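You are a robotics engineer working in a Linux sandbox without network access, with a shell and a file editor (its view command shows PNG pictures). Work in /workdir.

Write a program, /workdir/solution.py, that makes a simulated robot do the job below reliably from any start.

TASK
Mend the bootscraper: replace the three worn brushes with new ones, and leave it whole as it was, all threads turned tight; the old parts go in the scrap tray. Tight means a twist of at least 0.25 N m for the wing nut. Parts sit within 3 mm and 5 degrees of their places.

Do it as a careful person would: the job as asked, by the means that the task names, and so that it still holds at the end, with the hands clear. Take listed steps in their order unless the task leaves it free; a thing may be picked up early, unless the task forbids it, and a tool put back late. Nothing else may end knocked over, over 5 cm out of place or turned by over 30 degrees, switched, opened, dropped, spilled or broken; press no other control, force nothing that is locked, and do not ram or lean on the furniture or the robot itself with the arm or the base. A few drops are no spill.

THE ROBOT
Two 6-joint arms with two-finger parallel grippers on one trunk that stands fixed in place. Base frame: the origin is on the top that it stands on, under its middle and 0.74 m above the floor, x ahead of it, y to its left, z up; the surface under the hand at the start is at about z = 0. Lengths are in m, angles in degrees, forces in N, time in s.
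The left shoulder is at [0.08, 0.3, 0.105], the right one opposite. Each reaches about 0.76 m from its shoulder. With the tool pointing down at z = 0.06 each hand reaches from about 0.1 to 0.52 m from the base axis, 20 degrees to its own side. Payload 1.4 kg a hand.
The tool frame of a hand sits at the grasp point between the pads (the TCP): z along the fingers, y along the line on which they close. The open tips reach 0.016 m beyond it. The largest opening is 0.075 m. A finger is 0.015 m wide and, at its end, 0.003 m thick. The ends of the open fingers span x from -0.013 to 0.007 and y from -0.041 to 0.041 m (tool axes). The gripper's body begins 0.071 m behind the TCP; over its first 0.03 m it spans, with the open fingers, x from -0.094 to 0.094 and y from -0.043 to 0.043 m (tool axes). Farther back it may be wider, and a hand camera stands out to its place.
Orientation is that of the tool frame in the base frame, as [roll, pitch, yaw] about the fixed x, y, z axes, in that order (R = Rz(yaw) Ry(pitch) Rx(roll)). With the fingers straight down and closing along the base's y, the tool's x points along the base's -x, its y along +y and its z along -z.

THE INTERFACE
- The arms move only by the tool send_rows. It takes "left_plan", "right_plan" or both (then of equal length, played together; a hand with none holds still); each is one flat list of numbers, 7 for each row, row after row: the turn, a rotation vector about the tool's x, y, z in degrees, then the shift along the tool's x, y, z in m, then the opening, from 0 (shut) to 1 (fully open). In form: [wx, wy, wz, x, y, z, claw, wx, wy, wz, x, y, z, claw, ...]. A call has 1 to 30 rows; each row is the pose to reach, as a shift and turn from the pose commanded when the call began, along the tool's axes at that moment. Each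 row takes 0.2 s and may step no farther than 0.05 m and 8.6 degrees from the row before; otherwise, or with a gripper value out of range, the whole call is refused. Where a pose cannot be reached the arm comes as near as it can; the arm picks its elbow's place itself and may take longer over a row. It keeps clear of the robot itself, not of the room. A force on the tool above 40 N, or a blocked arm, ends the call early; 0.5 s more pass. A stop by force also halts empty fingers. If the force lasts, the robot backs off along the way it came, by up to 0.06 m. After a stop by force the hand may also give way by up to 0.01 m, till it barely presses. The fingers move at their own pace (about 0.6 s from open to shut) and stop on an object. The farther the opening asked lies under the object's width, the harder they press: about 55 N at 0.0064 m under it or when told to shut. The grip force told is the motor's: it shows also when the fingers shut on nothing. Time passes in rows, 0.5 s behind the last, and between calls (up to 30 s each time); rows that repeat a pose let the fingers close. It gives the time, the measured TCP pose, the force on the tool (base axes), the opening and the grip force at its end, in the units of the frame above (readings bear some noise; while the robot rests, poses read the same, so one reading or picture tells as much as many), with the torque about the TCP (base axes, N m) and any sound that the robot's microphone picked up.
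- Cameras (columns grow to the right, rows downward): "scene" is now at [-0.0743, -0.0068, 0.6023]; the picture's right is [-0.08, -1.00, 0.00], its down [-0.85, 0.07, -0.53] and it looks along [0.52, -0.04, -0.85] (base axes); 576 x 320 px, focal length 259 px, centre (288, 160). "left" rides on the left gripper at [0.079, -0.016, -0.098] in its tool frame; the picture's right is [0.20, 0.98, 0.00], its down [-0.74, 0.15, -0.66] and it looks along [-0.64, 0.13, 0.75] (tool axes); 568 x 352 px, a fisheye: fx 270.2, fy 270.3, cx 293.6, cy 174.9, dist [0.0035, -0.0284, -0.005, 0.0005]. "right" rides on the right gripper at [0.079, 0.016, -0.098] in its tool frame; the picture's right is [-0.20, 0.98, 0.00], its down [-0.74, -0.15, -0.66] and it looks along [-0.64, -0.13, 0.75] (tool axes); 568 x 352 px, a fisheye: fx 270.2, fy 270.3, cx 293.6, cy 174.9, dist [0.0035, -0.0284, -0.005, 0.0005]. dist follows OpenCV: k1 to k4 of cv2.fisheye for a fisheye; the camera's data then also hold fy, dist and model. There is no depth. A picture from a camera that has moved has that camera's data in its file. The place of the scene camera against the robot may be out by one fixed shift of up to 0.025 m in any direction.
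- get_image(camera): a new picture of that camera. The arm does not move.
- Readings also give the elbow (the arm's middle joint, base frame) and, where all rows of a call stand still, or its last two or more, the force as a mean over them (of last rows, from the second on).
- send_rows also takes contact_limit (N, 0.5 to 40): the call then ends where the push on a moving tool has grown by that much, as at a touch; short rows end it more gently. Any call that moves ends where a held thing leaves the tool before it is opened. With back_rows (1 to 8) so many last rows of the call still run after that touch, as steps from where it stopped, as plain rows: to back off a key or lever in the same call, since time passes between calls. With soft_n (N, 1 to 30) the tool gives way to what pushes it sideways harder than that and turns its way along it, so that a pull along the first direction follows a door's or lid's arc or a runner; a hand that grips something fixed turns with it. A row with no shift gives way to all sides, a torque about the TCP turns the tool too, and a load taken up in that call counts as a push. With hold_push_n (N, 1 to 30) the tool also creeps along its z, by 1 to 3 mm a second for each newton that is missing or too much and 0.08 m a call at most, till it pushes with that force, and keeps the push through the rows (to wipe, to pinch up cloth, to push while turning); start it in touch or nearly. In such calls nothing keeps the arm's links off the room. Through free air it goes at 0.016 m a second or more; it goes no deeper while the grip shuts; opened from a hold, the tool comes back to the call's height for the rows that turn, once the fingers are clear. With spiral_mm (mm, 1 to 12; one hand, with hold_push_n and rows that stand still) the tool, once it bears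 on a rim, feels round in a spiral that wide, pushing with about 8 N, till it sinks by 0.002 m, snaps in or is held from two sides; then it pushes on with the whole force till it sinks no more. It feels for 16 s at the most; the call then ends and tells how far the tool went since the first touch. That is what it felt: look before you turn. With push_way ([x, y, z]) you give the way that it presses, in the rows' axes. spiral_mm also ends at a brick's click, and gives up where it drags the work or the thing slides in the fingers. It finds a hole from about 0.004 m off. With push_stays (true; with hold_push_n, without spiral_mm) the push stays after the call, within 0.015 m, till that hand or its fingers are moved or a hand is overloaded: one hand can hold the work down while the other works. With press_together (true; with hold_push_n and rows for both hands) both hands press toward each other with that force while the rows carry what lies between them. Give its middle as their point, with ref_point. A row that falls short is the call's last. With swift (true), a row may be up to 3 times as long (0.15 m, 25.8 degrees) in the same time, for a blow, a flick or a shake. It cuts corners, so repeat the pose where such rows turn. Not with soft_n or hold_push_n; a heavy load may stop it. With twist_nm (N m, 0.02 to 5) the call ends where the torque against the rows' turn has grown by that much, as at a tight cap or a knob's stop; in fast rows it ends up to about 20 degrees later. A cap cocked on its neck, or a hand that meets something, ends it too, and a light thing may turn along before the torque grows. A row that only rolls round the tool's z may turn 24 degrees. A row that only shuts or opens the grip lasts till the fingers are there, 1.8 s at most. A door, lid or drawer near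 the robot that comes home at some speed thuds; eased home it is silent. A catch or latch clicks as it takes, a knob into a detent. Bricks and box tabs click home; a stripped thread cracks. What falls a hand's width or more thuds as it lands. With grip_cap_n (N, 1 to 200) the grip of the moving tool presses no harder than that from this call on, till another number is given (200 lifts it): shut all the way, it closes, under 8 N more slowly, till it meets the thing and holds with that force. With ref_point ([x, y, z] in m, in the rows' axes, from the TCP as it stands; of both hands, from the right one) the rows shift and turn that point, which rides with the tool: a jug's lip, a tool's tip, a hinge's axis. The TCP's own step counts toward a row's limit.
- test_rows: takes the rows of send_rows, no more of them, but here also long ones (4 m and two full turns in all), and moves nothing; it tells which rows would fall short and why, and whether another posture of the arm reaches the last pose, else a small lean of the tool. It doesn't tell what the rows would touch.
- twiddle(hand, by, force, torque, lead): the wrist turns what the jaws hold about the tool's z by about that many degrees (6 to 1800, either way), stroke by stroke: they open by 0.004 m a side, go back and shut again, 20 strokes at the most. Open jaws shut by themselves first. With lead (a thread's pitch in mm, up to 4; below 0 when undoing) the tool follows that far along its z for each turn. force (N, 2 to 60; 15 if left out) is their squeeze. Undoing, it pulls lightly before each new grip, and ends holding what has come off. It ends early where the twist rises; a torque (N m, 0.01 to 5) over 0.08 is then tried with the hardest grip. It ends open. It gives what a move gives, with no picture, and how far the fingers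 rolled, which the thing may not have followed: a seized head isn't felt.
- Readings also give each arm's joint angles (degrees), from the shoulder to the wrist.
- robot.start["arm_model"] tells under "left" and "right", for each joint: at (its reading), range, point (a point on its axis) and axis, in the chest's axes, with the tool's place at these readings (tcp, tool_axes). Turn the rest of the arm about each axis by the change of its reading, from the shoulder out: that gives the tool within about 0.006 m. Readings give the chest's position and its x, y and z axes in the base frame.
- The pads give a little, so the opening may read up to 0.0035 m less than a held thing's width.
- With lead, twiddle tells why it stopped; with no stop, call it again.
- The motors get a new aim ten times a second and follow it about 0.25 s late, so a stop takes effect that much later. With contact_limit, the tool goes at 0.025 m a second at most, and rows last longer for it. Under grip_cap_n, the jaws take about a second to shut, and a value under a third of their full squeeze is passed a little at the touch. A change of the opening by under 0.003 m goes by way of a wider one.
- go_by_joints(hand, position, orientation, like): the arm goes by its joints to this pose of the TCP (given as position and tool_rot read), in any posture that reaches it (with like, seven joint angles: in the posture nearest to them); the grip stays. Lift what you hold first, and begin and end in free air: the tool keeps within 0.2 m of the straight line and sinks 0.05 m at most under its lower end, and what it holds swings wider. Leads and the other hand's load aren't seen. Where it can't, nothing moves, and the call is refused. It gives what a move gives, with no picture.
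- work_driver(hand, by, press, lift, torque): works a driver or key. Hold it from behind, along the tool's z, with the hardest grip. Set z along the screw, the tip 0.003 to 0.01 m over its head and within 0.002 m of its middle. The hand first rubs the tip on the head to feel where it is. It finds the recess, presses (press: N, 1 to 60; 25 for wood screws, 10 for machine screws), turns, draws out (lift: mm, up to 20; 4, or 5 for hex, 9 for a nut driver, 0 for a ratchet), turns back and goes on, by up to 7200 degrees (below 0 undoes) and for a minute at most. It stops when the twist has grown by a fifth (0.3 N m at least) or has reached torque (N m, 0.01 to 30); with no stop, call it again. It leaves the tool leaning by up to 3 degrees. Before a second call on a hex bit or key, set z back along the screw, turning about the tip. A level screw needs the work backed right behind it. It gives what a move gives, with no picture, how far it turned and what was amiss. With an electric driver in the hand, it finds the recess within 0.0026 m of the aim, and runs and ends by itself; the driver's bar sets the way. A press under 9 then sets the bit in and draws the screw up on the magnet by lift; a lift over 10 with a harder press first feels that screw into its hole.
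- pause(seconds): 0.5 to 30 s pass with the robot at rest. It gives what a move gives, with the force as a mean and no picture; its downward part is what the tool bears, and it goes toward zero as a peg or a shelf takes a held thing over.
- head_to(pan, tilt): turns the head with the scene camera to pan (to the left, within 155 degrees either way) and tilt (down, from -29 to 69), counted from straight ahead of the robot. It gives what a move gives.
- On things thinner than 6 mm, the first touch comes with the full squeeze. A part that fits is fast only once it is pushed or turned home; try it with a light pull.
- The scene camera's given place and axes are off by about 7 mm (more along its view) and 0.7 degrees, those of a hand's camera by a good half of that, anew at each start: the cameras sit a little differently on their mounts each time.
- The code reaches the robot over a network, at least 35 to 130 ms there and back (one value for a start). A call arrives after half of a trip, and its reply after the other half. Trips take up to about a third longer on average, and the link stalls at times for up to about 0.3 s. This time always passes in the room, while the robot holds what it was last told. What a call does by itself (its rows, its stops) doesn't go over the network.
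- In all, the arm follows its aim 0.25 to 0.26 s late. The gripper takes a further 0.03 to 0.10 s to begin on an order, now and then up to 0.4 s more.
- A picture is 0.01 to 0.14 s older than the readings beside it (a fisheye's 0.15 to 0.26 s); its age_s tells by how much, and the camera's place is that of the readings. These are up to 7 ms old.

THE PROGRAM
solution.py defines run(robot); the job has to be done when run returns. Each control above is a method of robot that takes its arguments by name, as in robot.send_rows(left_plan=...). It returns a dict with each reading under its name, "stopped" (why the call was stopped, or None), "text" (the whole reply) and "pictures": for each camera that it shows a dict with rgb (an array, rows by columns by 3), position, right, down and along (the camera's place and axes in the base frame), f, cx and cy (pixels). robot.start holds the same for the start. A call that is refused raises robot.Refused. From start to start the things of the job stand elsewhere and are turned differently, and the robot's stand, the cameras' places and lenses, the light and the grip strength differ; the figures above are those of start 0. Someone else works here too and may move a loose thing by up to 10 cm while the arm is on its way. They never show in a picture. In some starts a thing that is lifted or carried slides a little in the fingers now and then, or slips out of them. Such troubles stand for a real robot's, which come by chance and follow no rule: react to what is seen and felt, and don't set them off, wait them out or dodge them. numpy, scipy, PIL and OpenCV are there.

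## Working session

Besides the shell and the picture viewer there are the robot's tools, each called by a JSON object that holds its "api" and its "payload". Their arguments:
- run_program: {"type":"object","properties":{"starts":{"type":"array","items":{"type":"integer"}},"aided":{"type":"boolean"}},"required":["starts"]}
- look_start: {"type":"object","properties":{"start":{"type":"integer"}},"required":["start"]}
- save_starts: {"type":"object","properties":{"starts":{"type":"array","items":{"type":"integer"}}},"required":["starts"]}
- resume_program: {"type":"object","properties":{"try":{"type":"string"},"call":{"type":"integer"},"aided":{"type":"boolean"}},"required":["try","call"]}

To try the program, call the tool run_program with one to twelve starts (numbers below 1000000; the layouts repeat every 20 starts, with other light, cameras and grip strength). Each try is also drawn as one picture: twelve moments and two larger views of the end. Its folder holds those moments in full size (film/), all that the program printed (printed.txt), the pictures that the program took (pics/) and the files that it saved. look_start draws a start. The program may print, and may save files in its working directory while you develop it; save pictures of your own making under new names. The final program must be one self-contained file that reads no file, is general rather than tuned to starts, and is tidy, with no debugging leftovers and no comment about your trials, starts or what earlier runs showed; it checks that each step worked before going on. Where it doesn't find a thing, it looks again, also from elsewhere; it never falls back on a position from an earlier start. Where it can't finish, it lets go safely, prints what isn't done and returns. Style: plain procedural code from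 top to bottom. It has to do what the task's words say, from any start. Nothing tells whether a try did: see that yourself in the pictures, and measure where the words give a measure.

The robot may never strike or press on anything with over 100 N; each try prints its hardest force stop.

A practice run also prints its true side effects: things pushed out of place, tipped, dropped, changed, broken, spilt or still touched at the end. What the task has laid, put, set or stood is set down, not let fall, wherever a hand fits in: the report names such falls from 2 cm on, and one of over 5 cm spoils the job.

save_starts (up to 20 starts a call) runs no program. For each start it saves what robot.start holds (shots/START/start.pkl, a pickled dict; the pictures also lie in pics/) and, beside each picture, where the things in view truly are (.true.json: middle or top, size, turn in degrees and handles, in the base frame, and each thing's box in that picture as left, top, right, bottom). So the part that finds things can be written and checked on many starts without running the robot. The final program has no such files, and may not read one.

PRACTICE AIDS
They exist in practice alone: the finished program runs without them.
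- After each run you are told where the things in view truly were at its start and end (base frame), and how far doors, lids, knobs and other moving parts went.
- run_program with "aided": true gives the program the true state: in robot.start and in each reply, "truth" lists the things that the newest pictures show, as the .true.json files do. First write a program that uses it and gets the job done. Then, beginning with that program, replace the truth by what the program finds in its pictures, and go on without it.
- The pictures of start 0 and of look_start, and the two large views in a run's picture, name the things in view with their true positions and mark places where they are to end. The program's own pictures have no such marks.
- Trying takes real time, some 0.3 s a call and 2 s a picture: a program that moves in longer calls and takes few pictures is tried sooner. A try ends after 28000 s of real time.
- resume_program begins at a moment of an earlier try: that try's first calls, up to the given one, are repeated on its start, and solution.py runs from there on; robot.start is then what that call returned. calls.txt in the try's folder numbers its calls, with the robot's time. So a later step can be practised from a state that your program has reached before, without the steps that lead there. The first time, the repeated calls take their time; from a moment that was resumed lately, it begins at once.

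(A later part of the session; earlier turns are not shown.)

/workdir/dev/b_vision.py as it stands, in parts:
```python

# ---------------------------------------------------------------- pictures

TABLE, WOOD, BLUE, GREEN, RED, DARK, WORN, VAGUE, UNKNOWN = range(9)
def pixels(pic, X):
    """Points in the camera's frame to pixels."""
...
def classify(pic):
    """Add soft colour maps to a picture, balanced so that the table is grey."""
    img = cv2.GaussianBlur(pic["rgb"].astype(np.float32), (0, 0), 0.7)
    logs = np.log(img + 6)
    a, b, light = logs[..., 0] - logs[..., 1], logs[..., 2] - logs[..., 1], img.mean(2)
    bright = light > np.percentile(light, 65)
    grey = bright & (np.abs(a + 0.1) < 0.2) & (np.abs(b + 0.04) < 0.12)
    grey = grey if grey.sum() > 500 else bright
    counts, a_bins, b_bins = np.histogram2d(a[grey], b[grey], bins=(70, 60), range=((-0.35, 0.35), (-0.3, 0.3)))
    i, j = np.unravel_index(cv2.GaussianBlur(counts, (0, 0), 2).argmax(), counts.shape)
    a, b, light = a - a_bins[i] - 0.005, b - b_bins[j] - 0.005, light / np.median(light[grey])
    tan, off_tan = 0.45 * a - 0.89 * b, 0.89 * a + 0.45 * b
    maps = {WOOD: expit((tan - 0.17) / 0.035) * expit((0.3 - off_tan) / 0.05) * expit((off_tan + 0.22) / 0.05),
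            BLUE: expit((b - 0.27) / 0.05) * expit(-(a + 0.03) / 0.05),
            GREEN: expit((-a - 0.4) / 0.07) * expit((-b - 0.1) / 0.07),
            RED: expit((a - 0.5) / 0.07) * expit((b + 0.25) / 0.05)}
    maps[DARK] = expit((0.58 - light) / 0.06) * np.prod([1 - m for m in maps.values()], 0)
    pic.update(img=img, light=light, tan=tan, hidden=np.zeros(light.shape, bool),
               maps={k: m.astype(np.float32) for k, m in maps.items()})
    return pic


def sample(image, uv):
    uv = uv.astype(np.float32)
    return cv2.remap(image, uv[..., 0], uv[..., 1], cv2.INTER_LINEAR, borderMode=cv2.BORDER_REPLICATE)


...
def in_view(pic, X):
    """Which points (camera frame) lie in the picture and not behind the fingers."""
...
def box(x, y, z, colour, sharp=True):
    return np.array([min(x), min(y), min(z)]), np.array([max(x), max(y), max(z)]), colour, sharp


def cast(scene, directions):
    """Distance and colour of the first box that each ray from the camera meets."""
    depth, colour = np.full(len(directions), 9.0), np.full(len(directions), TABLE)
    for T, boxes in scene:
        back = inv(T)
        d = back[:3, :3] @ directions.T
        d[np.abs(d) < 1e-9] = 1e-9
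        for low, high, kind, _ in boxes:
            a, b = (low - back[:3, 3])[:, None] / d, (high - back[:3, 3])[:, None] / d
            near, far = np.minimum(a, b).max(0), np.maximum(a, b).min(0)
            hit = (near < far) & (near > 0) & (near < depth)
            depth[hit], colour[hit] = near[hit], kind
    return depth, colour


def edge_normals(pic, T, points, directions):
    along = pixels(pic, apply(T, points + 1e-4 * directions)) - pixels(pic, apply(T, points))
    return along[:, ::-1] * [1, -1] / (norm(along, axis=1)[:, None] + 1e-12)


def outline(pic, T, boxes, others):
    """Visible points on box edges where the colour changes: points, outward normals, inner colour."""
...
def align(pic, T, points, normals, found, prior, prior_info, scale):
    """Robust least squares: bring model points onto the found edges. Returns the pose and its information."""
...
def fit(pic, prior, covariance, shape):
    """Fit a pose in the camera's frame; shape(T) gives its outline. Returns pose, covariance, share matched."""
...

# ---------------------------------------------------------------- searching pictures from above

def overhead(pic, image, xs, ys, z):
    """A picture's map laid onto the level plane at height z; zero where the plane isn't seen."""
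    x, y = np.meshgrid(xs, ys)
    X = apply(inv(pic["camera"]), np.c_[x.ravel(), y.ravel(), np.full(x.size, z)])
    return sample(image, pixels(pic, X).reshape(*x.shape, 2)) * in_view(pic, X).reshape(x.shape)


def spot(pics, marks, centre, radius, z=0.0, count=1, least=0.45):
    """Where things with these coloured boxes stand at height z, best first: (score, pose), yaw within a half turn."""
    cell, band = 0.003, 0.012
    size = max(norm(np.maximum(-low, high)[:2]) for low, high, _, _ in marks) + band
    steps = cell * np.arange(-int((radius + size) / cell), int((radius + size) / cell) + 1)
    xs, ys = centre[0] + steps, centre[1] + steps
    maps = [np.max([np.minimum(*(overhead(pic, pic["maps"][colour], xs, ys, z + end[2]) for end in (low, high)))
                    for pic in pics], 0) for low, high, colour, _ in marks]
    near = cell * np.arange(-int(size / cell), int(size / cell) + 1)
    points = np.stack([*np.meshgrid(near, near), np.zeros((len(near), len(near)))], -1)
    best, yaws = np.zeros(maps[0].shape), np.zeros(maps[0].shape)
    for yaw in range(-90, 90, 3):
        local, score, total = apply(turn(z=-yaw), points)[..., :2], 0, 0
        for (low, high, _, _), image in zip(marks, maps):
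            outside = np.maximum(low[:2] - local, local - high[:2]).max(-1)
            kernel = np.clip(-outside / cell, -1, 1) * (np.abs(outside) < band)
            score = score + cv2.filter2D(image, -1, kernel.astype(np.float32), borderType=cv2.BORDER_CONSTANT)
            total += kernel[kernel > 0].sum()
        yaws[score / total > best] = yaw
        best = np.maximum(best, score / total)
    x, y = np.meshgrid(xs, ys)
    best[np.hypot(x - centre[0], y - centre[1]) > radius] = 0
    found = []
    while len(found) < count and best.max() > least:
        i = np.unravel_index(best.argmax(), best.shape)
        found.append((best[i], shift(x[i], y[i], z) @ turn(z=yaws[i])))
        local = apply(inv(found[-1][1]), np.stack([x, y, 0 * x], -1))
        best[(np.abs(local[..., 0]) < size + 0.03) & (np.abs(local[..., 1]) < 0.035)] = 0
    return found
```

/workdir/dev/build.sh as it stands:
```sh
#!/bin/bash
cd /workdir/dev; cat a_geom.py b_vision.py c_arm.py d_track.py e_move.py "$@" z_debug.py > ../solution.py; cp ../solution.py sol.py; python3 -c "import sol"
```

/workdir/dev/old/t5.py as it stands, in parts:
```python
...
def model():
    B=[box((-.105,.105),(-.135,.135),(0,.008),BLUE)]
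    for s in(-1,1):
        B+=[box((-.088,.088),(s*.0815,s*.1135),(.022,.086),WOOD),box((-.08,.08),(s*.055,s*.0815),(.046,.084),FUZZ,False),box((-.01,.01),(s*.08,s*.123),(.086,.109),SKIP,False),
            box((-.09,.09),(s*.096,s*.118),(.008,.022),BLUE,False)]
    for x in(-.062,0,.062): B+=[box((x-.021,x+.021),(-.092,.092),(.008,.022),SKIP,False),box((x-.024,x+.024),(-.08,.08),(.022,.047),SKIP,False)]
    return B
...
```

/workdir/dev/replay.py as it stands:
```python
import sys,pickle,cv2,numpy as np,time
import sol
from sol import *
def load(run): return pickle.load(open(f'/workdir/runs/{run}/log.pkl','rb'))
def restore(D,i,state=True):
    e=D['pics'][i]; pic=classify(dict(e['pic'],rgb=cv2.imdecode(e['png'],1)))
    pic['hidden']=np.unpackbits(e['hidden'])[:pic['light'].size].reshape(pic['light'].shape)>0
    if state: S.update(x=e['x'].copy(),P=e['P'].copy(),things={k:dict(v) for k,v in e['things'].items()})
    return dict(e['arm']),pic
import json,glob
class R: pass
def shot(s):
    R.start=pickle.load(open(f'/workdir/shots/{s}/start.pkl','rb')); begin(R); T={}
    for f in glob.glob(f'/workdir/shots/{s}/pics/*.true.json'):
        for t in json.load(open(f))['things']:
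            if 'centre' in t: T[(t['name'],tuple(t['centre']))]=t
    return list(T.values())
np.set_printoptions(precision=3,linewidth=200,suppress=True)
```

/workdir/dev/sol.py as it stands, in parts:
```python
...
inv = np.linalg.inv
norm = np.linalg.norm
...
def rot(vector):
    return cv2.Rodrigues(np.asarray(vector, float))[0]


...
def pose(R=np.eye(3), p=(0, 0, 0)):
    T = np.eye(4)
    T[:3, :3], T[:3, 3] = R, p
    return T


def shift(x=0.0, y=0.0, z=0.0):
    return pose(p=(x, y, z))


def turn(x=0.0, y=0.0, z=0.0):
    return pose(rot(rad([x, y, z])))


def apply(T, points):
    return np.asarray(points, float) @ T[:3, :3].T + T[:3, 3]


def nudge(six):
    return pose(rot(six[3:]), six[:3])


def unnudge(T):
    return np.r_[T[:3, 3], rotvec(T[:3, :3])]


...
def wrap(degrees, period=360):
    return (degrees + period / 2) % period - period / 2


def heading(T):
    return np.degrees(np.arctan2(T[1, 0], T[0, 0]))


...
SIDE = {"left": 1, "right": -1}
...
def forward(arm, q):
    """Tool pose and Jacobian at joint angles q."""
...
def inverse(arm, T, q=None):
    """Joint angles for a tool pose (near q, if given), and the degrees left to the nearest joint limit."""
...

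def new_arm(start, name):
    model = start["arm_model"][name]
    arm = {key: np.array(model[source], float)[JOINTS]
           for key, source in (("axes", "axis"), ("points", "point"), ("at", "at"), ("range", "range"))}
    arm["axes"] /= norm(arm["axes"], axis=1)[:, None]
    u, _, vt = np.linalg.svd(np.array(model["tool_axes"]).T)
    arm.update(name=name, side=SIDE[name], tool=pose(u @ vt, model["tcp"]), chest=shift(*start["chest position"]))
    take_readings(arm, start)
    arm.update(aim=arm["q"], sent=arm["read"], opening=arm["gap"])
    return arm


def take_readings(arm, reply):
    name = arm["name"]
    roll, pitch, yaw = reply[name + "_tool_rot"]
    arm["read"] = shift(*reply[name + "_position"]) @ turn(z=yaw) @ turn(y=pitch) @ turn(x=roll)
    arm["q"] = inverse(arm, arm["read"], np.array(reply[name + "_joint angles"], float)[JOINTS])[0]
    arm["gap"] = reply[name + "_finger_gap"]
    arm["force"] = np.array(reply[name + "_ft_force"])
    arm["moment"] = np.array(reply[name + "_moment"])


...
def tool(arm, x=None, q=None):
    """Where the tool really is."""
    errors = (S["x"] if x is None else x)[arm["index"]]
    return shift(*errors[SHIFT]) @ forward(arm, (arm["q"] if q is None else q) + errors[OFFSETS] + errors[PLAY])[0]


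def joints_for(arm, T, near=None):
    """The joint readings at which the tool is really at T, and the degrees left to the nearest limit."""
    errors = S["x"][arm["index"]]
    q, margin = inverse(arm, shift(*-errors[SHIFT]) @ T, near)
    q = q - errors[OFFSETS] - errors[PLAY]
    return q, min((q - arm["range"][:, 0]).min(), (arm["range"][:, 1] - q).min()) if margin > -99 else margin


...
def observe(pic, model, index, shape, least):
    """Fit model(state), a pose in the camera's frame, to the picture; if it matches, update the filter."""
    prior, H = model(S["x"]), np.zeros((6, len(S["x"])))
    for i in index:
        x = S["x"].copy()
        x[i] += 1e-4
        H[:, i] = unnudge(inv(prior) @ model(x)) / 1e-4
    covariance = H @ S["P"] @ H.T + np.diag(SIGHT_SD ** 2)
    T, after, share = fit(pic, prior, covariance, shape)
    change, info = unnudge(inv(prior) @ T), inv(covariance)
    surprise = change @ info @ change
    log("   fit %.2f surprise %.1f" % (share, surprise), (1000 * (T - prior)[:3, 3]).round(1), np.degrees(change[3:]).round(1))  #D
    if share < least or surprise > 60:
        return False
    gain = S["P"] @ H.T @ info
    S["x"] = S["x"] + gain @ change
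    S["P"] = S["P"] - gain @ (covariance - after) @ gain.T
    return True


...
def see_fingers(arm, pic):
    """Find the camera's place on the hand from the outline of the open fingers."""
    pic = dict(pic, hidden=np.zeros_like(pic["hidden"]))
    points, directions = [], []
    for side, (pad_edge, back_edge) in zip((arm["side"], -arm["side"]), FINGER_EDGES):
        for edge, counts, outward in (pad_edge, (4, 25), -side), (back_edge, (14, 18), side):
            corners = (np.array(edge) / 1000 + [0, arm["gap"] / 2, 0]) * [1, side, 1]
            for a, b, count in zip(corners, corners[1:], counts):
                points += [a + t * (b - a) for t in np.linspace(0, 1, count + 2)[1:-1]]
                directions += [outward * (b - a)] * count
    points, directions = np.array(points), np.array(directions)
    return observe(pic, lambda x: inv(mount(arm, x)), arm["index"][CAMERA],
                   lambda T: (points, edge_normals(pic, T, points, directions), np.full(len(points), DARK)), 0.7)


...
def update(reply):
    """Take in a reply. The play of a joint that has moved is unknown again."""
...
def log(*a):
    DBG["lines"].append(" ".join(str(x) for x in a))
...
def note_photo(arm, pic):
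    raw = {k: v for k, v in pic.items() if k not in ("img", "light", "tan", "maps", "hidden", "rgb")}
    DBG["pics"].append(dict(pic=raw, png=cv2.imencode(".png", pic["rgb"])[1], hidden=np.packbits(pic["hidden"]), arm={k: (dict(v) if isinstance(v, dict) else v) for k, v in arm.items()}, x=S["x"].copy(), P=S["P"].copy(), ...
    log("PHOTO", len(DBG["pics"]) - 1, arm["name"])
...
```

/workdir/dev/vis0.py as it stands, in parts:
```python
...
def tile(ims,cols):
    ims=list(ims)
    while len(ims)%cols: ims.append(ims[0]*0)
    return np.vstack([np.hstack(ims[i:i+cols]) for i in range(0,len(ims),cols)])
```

View /workdir/pics/m.png

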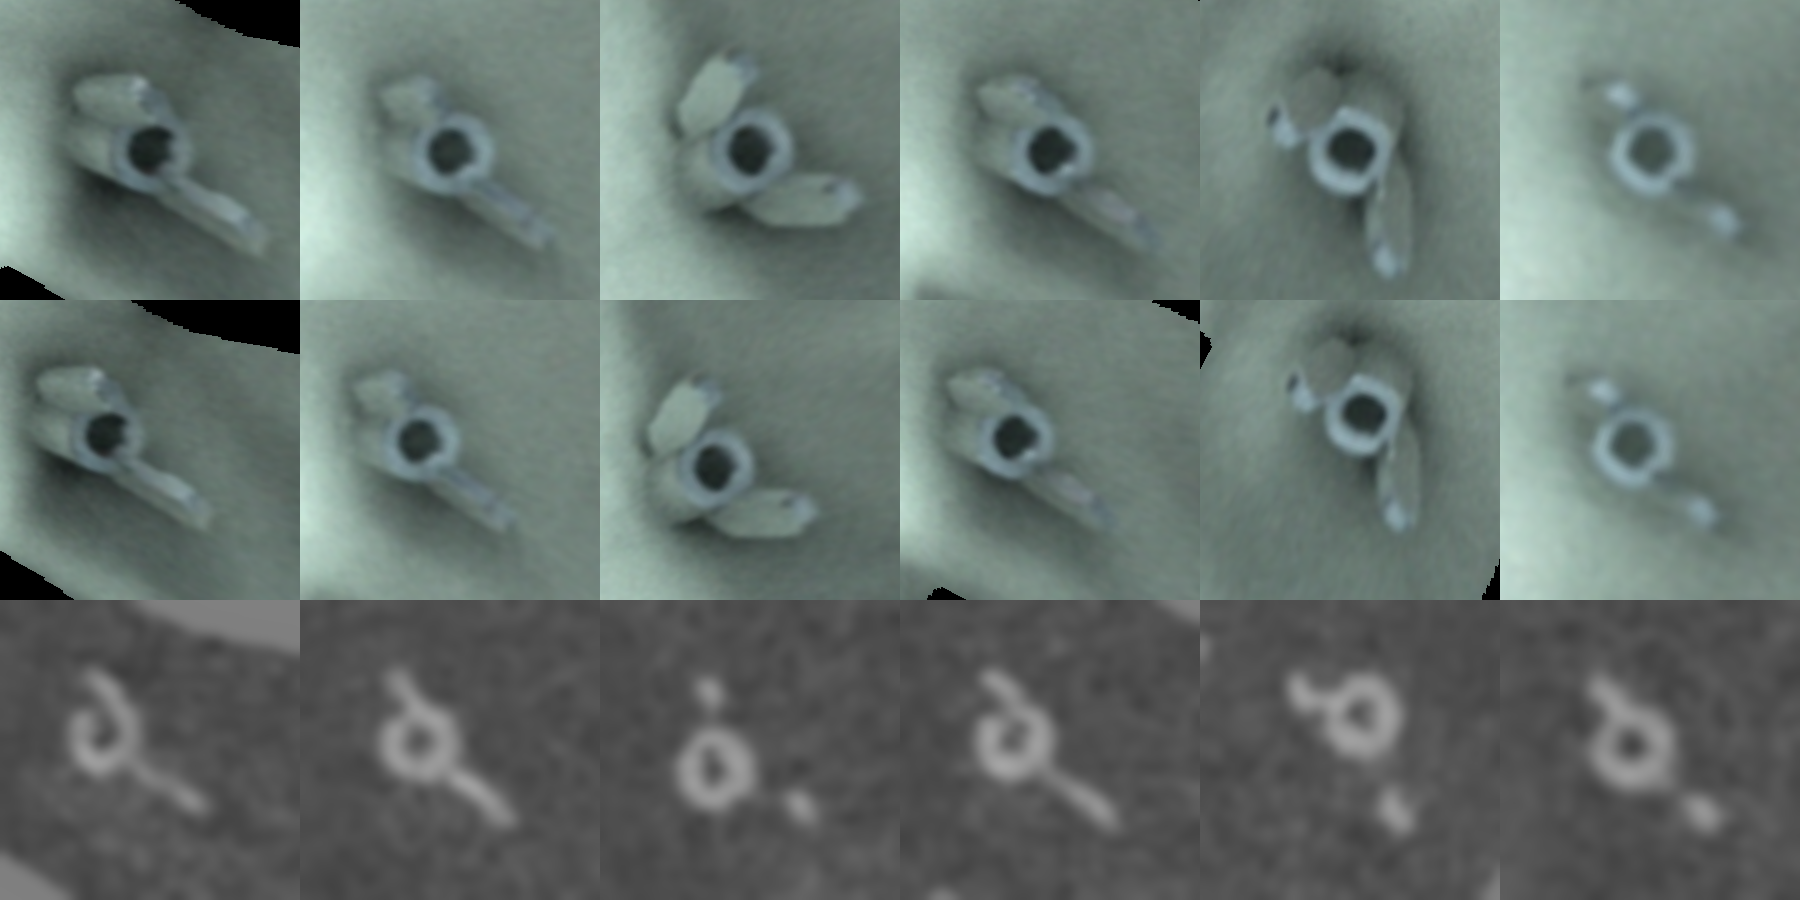

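```bash
cd /workdir/dev; mkdir -p old/v1; cp a_geom.py b_vision.py c_arm.py d_track.py e_move.py z_debug.py replay.py sol.py old/v1/
python3 - <<'E'
import re
s=open('b_vision.py').read()
s=s.replace('''    maps[DARK] = expit((0.58 - light) / 0.06) * np.prod([1 - m for m in maps.values()], 0)
    pic.update(img=img, light=light, tan=tan, hidden=np.zeros(light.shape, bool),
               maps={k: m.astype(np.float32) for k, m in maps.items()})''','''    plain = np.prod([1 - m for m in maps.values()], 0)
    maps[DARK] = plain * expit((0.58 - light) / 0.06)
    maps[TABLE] = plain - maps[DARK]
    maps[WORN] = expit((tan - 0.1) / 0.025) * (1 - maps[RED]) * (1 - maps[GREEN])
    pic.update(img=img, hidden=np.zeros(light.shape, bool), maps={k: m.astype(np.float32) for k, m in maps.items()})''')
s=s[:s.index('\n\n\n# ---------------------------------------------------------------- searching')].rstrip()+'''


# ---------------------------------------------------------------- searching pictures from above

def overhead(pic, image, xs, ys, z, unseen=0.0):
    """A picture's map laid onto the level plane at height z."""
    x, y = np.meshgrid(xs, ys)
    X = apply(inv(pic["camera"]), np.c_[x.ravel(), y.ravel(), np.full(x.size, z)])
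    values = sample(image, pixels(pic, X).reshape(*x.shape, 2))
    return np.where(in_view(pic, X).reshape(x.shape), values, np.float32(unseen))


def ticks(reach, cell):
    return cell * np.arange(-int(reach / cell), int(reach / cell) + 1)


def sweep(image, kernel):
    return cv2.filter2D(image, -1, kernel.astype(np.float32), borderType=cv2.BORDER_CONSTANT)


def spot(pics, marks, period, centre, radius, z, least):
    """Where things with these coloured boxes stand at height z: (score, pose), best first."""
    cell, band = 0.003 + radius / 400, 0.012
    size = max(norm(np.maximum(-low, high)[:2]) for low, high, _, _ in marks) + band
    xs, ys = centre[0] + ticks(radius + size, cell), centre[1] + ticks(radius + size, cell)
    maps = []
    for low, high, colour, _ in marks:
        colour = np.max([np.minimum(*(overhead(pic, pic["maps"][colour], xs, ys, z + end[2]) for end in (low, high)))
                         for pic in pics], 0)
        bare = np.min([overhead(pic, pic["maps"][TABLE], xs, ys, z + high[2], 9) for pic in pics], 0)
        maps.append((colour, colour - 0.5 * bare * (bare < 2)))
    x, y = np.meshgrid(ticks(size, cell), ticks(size, cell))
    best, yaws = np.zeros((len(ys), len(xs))), np.zeros((len(ys), len(xs)))
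    for yaw in range(-period // 2, period // 2, 4):
        local, score, total = apply(turn(z=-yaw), np.stack([x, y, 0 * x], -1))[..., :2], 0, 0
        for (low, high, _, _), (around, inside) in zip(marks, maps):
            outside = np.maximum(low[:2] - local, local - high[:2]).max(-1)
            kernel = np.clip(-outside / cell, -1, 1) * (np.abs(outside) < band)
            score = score + sweep(inside, kernel.clip(0, 1)) + sweep(around, kernel.clip(-1, 0))
            total += kernel.clip(0, 1).sum()
        yaws[score / total > best] = yaw
        best = np.maximum(best, score / total)
    x, y = np.meshgrid(xs, ys)
    best[np.hypot(x - centre[0], y - centre[1]) > radius] = 0
    found = []
    while best.max() > least:
        i = np.unravel_index(best.argmax(), best.shape)
        found.append((best[i], shift(x[i], y[i], z) @ turn(z=yaws[i])))
        local = apply(inv(found[-1][1]), np.stack([x, y, 0 * x], -1))
        best[(np.abs(local[..., 0]) < size + 0.03) & (np.abs(local[..., 1]) < 0.035)] = 0
    return found


HUB_TOP = 0.012


def spot_nut(pic, centre, radius, z, least):
    """Where upright wing nuts stand, best first: a dark bore in a bright ring, and two wing tips that mirror the sky."""
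    cell = 0.0005
    xs, ys = centre[0] + ticks(radius + 0.02, cell), centre[1] + ticks(radius + 0.02, cell)
    logs = np.log(pic["img"] + 6)
    light = overhead(pic, logs[..., 2], xs, ys, z + HUB_TOP)
    x, y = np.meshgrid(ticks(0.008, cell), ticks(0.008, cell))
    r, angle = np.hypot(x, y), np.degrees(np.arctan2(y, x))
    areas = [r < 0.004] + [(np.abs(r - 0.006) < 0.001) & (np.abs(wrap(angle - a)) < 30) for a in range(0, 360, 45)]
    bore, *ring = (sweep(light, area / area.sum()) for area in areas)
    score = ((np.min(ring, 0) + np.mean(ring, 0)) / 2 - bore) * (sweep(1.0 * (light == 0), r < 0.008) < 0.5)
    x, y = np.meshgrid(xs, ys)
    score[np.hypot(x - centre[0], y - centre[1]) > radius] = 0
    tint, found = cv2.GaussianBlur(logs[..., 2] - logs[..., 1], (0, 0), 2), []
    while score.max() > least and len(found) < 4:
        i = np.unravel_index(score.argmax(), score.shape)
        poses = [shift(x[i], y[i], z) @ turn(z=yaw) for yaw in range(-90, 90, 4)]
        tips = [apply(inv(pic["camera"]) @ T, [(0.0155, 0, 0.021), (-0.0155, 0, 0.021)]) for T in poses]
        found.append((score[i], poses[sample(tint, np.array([pixels(pic, X) for X in tips])).sum(1).argmax()]))
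        score[np.hypot(x - x[i], y - y[i]) < 0.02] = 0
    return found
'''
s=s.replace('''def cast(scene''','''def moved(T, boxes):
    """Boxes shifted and turned by quarter turns."""
    return [box(*apply(T, [low, high]).T, colour, sharp) for low, high, colour, sharp in boxes]


def cast(scene''')
open('b_vision.py','w').write(s)
E
cat > c_parts.py <<'E'


# ---------------------------------------------------------------- the parts
# Each part has x along its length, and its origin under its middle or its hole.
# boxes: its shape; marks: what to search for; period: the turn after which it looks the same;
# entry: how far it sinks into its seat; the rest tells how it is held.

STUD_Y, STUD_TOP, SIDE_TOP, PITCH, THREAD = 0.1015, 0.099, 0.086, 0.00125, 0.008
SOLE_GRIP = dict(period=180, entry=0.014, width=0.04, opening=0.052, weight=1.0, middle=0.0, height=0.0195,
                 leans=(10, 20, 0, 30), offsets=(0, 0.02, -0.02, 0.035, -0.035), look=(-0.05, 0.06))
BASE = dict(period=180, marks=[box((-0.105, 0.105), (-0.135, 0.135), (0.007, 0.007), BLUE)],
            boxes=[box((-0.105, 0.105), (-0.135, 0.135), (0.002, 0.007), BLUE)]
            + [part for T in (turn(), turn(z=180)) for part in moved(T, [
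                box((-0.095, 0.095), (0.096, 0.126), (0.008, 0.028), UNKNOWN, False),
                box((-0.088, 0.088), (0.05, 0.096), (0.008, 0.02), UNKNOWN, False),
                box((-0.004, 0.004), (STUD_Y - 0.004, STUD_Y + 0.004), (0.008, STUD_TOP), UNKNOWN, False)])])
TRAY = dict(period=90, marks=[box((-0.112, 0.112), (-0.112, 0.112), (0.002, 0.033), RED)],
            boxes=[box((-0.112, 0.112), (-0.112, 0.112), (0, 0.004), RED)]
            + [part for yaw in (0, 90, 180, 270)
               for part in moved(turn(z=yaw), [box((-0.112, 0.112), (0.108, 0.112), (0, 0.035), RED)])])
NEW_BRUSH = dict(SOLE_GRIP, marks=[box((-0.075, 0.075), (-0.018, 0.018), (0.018, 0.036), GREEN)],
                 boxes=[box((-0.092, 0.092), (-0.02, 0.02), (0, 0.014), WOOD),
                        box((-0.075, 0.075), (-0.018, 0.018), (0.014, 0.038), VAGUE, False)])
WORN_BRUSH = dict(SOLE_GRIP, marks=[box((-0.085, 0.085), (-0.02, 0.02), (0.01, 0.03), WORN)],
                  boxes=[box((-0.092, 0.092), (-0.02, 0.02), (0, 0.014), WORN),
                         box((-0.078, 0.078), (-0.02, 0.02), (0.014, 0.038), UNKNOWN, False)])
SIDE_BRUSH = dict(period=360, entry=STUD_TOP - 0.022, width=0.056, opening=0.075, weight=2.5, middle=-0.016,
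                  height=0.046, leans=(15, 20, 25, 30), offsets=(0, -0.02), look=(-0.05, 0.06),
                  marks=[box((-0.088, 0.088), (-0.024, 0.012), (0.064, 0.064), WOOD),
                         box((-0.08, 0.08), (-0.044, -0.024), (0.06, 0.06), DARK)],
                  boxes=[box((-0.088, 0.088), (-0.024, 0.012), (0, 0.064), WOOD),
                         box((-0.08, 0.08), (-0.044, -0.024), (0.024, 0.062), VAGUE, False)])
NUT = dict(period=180, entry=STUD_TOP - SIDE_TOP - THREAD, width=0.0165, opening=0.075, weight=0.2, middle=0.0,
           height=0.0192, leans=(10,), offsets=(-0.0029,), look=(0.0, 0.03), marks=[],
           boxes=[box((-0.02, 0.02), (-0.02, 0.02), (0, 0.022), UNKNOWN, False)])

SOLE_SEATS = [shift(x, 0, 0.008) @ turn(z=90) for x in (-0.062, 0, 0.062)]
SIDE_SEATS = {"left": shift(0, STUD_Y, 0.022), "right": shift(0, -STUD_Y, 0.022) @ turn(z=180)}
NUT_SEATS = {"left": shift(0, STUD_Y, SIDE_TOP) @ turn(z=90), "right": shift(0, -STUD_Y, SIDE_TOP) @ turn(z=90)}
TRAY_SEATS = [shift(x, 0, 0.004) @ turn(z=90) for x in (0.06, 0, -0.06)]
E
python3 - <<'E'
s=open('/workdir/dev/c_arm.py').read()
s=s.replace('''def new_arm(''','''def reach(arm, T):
    """The level distance from the shoulder to T."""
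    return norm(T[:2, 3] - arm["points"][0][:2])


def new_arm(''')
s=s.replace('''    arm["force"] = np.array(reply[name + "_ft_force"])
''','''    arm["squeeze"] = reply[name + "_gripper_force"]
    arm["force"] = np.array(reply[name + "_ft_force"])
''')
open('/workdir/dev/c_arm.py','w').write(s)
E
cat > d_track.py <<'E'


# ---------------------------------------------------------------- what is where
# One Kalman filter holds the errors of both arms and of the scene camera, and the places (x, y, yaw) of the things.
# For each arm: joint offsets, play in the joints, a fixed shift, and the camera's place on its mount.

OFFSETS, PLAY, SHIFT, CAMERA, SCENE = slice(0, 6), slice(6, 12), slice(12, 15), slice(15, 21), np.arange(42, 48)
PLAY_SD = np.array([0.12, 0.08, 0.08, 0.12, 0.25, 0.15])
ARM_SD = np.r_[0.6, 0.5, 0.7, 3, 2.5, 3, PLAY_SD, 0.011, 0.005, 0.004, [0.0035] * 3, [0.004] * 3]
SCENE_SD = np.r_[[0.016] * 3, [0.008] * 3]
SIGHT_SD = np.r_[[0.00015] * 3, [0.0012] * 3]
MOUNT = {"left": pose(rot([-0.5998, -0.4878, 1.3035]), [0.0786, -0.0162, -0.0973]),
         "right": pose(rot([-0.5153, -0.6327, 1.6894]), [0.0786, 0.0162, -0.0973])}

# A finger in mm, measured from its pad: two hulls around it, and the edges that the camera sees against the table.
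FINGER_HULLS = [[(-8, 0, 16), (8, 0, 16), (8, 3, 16), (-8, 3, 16), (8, 8, -12), (8, 0, -12), (-28, 0, -12)],
                [(8, 8, -12), (8, 0, -12), (-28, 0, -12), (8, 26, -55), (12, 26, -72), (9, 0, -72), (-52, 0, -47),
                 (-40, 28, -63)]]
FINGER_EDGES = [([(-4.0, 0, 15.9), (-14.1, 0, 5.5), (-40.7, 0, -31.6)], [(7, 1.5, 18.8), (7, 7.1, -11.9), (7, 21.8, -47.3)]),
                ([(-4.1, 0, 17.1), (-15.4, 0, 7.1), (-36.6, 0, -34.1)], [(7, 1.0, 21.1), (7, 7.1, -12.4), (7, 23.0, -50.3)])]

S = {}


def begin(robot):
    S.update(robot=robot, things={}, x=np.zeros(48), P=np.diag(np.r_[ARM_SD, ARM_SD, SCENE_SD] ** 2))
    S["arms"] = {name: new_arm(robot.start, name) for name in SIDE}
    for k, arm in enumerate(S["arms"].values()):
        arm.update(index=np.arange(21 * k, 21 * k + 21), load=None, home=False)


def mount(arm, x=None):
    return MOUNT[arm["name"]] @ nudge((S["x"] if x is None else x)[arm["index"]][CAMERA])


def tool(arm, x=None, q=None):
    """Where the tool really is."""
    errors = (S["x"] if x is None else x)[arm["index"]]
    return shift(*errors[SHIFT]) @ forward(arm, (arm["q"] if q is None else q) + errors[OFFSETS] + errors[PLAY])[0]


def eye(pic, x=None):
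    """Where the camera really was when it took this picture."""
    x = S["x"] if x is None else x
    if pic["arm"]:
        return tool(pic["arm"], x, pic["q"]) @ mount(pic["arm"], x)
    return shift(*x[SCENE[:3]]) @ pic["given"] @ pose(rot(x[SCENE[3:]]))


def joints_for(arm, T, near=None):
    """The joint readings at which the tool is really at T, and the degrees left to the nearest limit."""
    errors = S["x"][arm["index"]]
    q, margin = inverse(arm, shift(*-errors[SHIFT]) @ T, near)
    q = q - errors[OFFSETS] - errors[PLAY]
    return q, min((q - arm["range"][:, 0]).min(), (arm["range"][:, 1] - q).min()) if margin > -99 else margin


def enter(name, kind, host=None, seat=None):
    """Enter a thing. It has a host that it sits on, or "hand" while it is held, or None while it stands by itself."""
    S["things"][name] = dict(kind, index=len(S["x"]) + np.arange(3), host=host, seat=seat, z=0.0)
    S["x"], S["P"] = np.pad(S["x"], (0, 3)), np.pad(S["P"], (0, 3))


def put(name, T, sd, sd_yaw):
    """Note that a thing stands by itself at T, known to within sd (m) and sd_yaw (degrees)."""
    S["things"][name].update(host=None, z=T[2, 3])
    i = S["things"][name]["index"]
    S["x"][i] = T[0, 3], T[1, 3], heading(T)
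    S["P"][i, :] = S["P"][:, i] = 0
    doubt(name, sd, sd_yaw)


def doubt(name, sd, sd_yaw):
    i = S["things"][name]["index"]
    S["P"][i, i] += np.square([sd, sd, sd_yaw])


def place(name, x=None):
    thing = S["things"][name]
    if thing["host"]:
        return place(thing["host"], x) @ thing["seat"]
    px, py, yaw = (S["x"] if x is None else x)[thing["index"]]
    return shift(px, py, thing["z"]) @ turn(z=yaw)


def hosted(host):
    return [name for name, thing in S["things"].items() if thing["host"] == host]


def assembly(name, key="boxes"):
    """The boxes or marks of a thing and of all that sits on it."""
    parts = [S["things"][part] for part in hosted(name)]
    return S["things"][name][key] + [b for part in parts for b in moved(part["seat"], part[key])]


def observe(model, index, match, least):
    """Match model(state), a pose in the camera's frame, to a picture; if it fits, update the filter."""
    prior, H = model(S["x"]), np.zeros((6, len(S["x"])))
    for i in index:
        x = S["x"].copy()
        x[i] += 1e-4
        H[:, i] = unnudge(inv(prior) @ model(x)) / 1e-4
    covariance = H @ S["P"] @ H.T + np.diag(SIGHT_SD ** 2)
    T, after, share = match(prior, covariance)
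    change, info = unnudge(inv(prior) @ T), inv(covariance)
    surprise = change @ info @ change
    log("   fit %.2f surprise %.1f" % (share, surprise), (1000 * change[:3]).round(1), np.degrees(change[3:]).round(1))  #D
    if share < least or surprise > 60:
        return False
    gain = S["P"] @ H.T @ info
    S["x"] = S["x"] + gain @ change
    S["P"] = S["P"] - gain @ (covariance - after) @ gain.T
    return True


def finger_points(hull, opening, side):
    corners = (np.array(hull) / 1000 + [0, opening / 2, 0]) * [1, side, 1]
    return np.concatenate([(t * corners[:, None] + (1 - t) * corners).reshape(-1, 3) for t in (0.25, 0.5)])


def scene_photo(pic=None):
    pic = classify(dict(pic or S["robot"].get_image(camera="scene")["pictures"]["scene"]))
    u, _, vt = np.linalg.svd(np.c_[pic["right"], pic["down"], pic["along"]])
    pic.update(arm=None, index=SCENE, given=pose(u @ vt, pic["position"]))
    pic["camera"] = eye(pic)
    note_photo(pic)  #D
    return pic


def photo(arm):
    """A picture from a hand's camera, with the hand itself masked out."""
    pic = classify(dict(S["robot"].get_image(camera=arm["name"])["pictures"][arm["name"]]))
    hidden = np.zeros(pic["hidden"].shape, np.uint8)
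    for side in -1, 1:
        for hull in FINGER_HULLS:
            uv = pixels(pic, apply(inv(mount(arm)), finger_points(hull, arm["gap"], side)))
            cv2.fillConvexPoly(hidden, cv2.convexHull(np.round(uv).astype(np.int32)), 1)
    hidden[292:, 120:480] = 1
    v, u = np.indices(hidden.shape)
    hidden[np.hypot(u - pic["cx"], v - pic["cy"]) > 272] = 1
    pic.update(arm=arm, index=arm["index"], q=arm["q"], camera=tool(arm) @ mount(arm),
               hidden=cv2.dilate(hidden, cv2.getStructuringElement(cv2.MORPH_ELLIPSE, (11, 11))) > 0)
    note_photo(pic)  #D
    return pic


def see_fingers(pic):
    """Find the camera's place on the hand from the outline of the open fingers."""
    arm, pic = pic["arm"], dict(pic, hidden=np.zeros_like(pic["hidden"]))
    points, directions = [], []
    for side, (pad_edge, back_edge) in zip((arm["side"], -arm["side"]), FINGER_EDGES):
        for edge, counts, outward in (pad_edge, (4, 25), -side), (back_edge, (14, 18), side):
            corners = (np.array(edge) / 1000 + [0, arm["gap"] / 2, 0]) * [1, side, 1]
            for a, b, count in zip(corners, corners[1:], counts):
                points += [a + t * (b - a) for t in np.linspace(0, 1, count + 2)[1:-1]]
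                directions += [outward * (b - a)] * count
    points, directions = np.array(points), np.array(directions)

    def shape(T):
        return points, edge_normals(pic, T, points, directions), np.full(len(points), DARK)

    return observe(lambda x: inv(mount(arm, x)), arm["index"][CAMERA], lambda *prior: fit(pic, *prior, shape), 0.7)


def shape_of(pic, name):
    """A function from a thing's pose in the camera's frame to its outline, with all else in the way."""
    back, arm = inv(eye(pic)), pic["arm"]
    others = [(back @ place(other), assembly(other)) for other in hosted(None) if other != name]
    if arm and arm["load"] and arm["load"] is not S["things"][name]:
        others.append((inv(mount(arm)) @ arm["load"]["seat"], arm["load"]["boxes"]))
    return lambda T: outline(pic, T, assembly(name), others)


def see(pic, name, least=0.6):
    """Find a standing thing in the picture by its outline, near where it is expected."""
    log("  see", name)  #D
    return observe(lambda x: inv(eye(pic, x)) @ place(name, x), np.r_[pic["index"], S["things"][name]["index"]],
                   lambda *prior: fit(pic, *prior, shape_of(pic, name)), least)


def see_bore(pic, name):
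    """Tie a nut that was just spotted in this picture to the camera that saw it."""
    bore = np.tile([0, 0, HUB_TOP], (12, 1))
    found = pixels(pic, apply(inv(pic["camera"]) @ place(name), bore))

    def match(prior, covariance):
        T, info = align(pic, prior, bore, np.tile(np.eye(2), (6, 1)), found, prior, inv(covariance), 2)
        return T, inv(info), 1.0

    return observe(lambda x: inv(eye(pic, x)) @ place(name, x), np.r_[pic["index"], S["things"][name]["index"]], match, 1)
E
```

```text
(no output)
```

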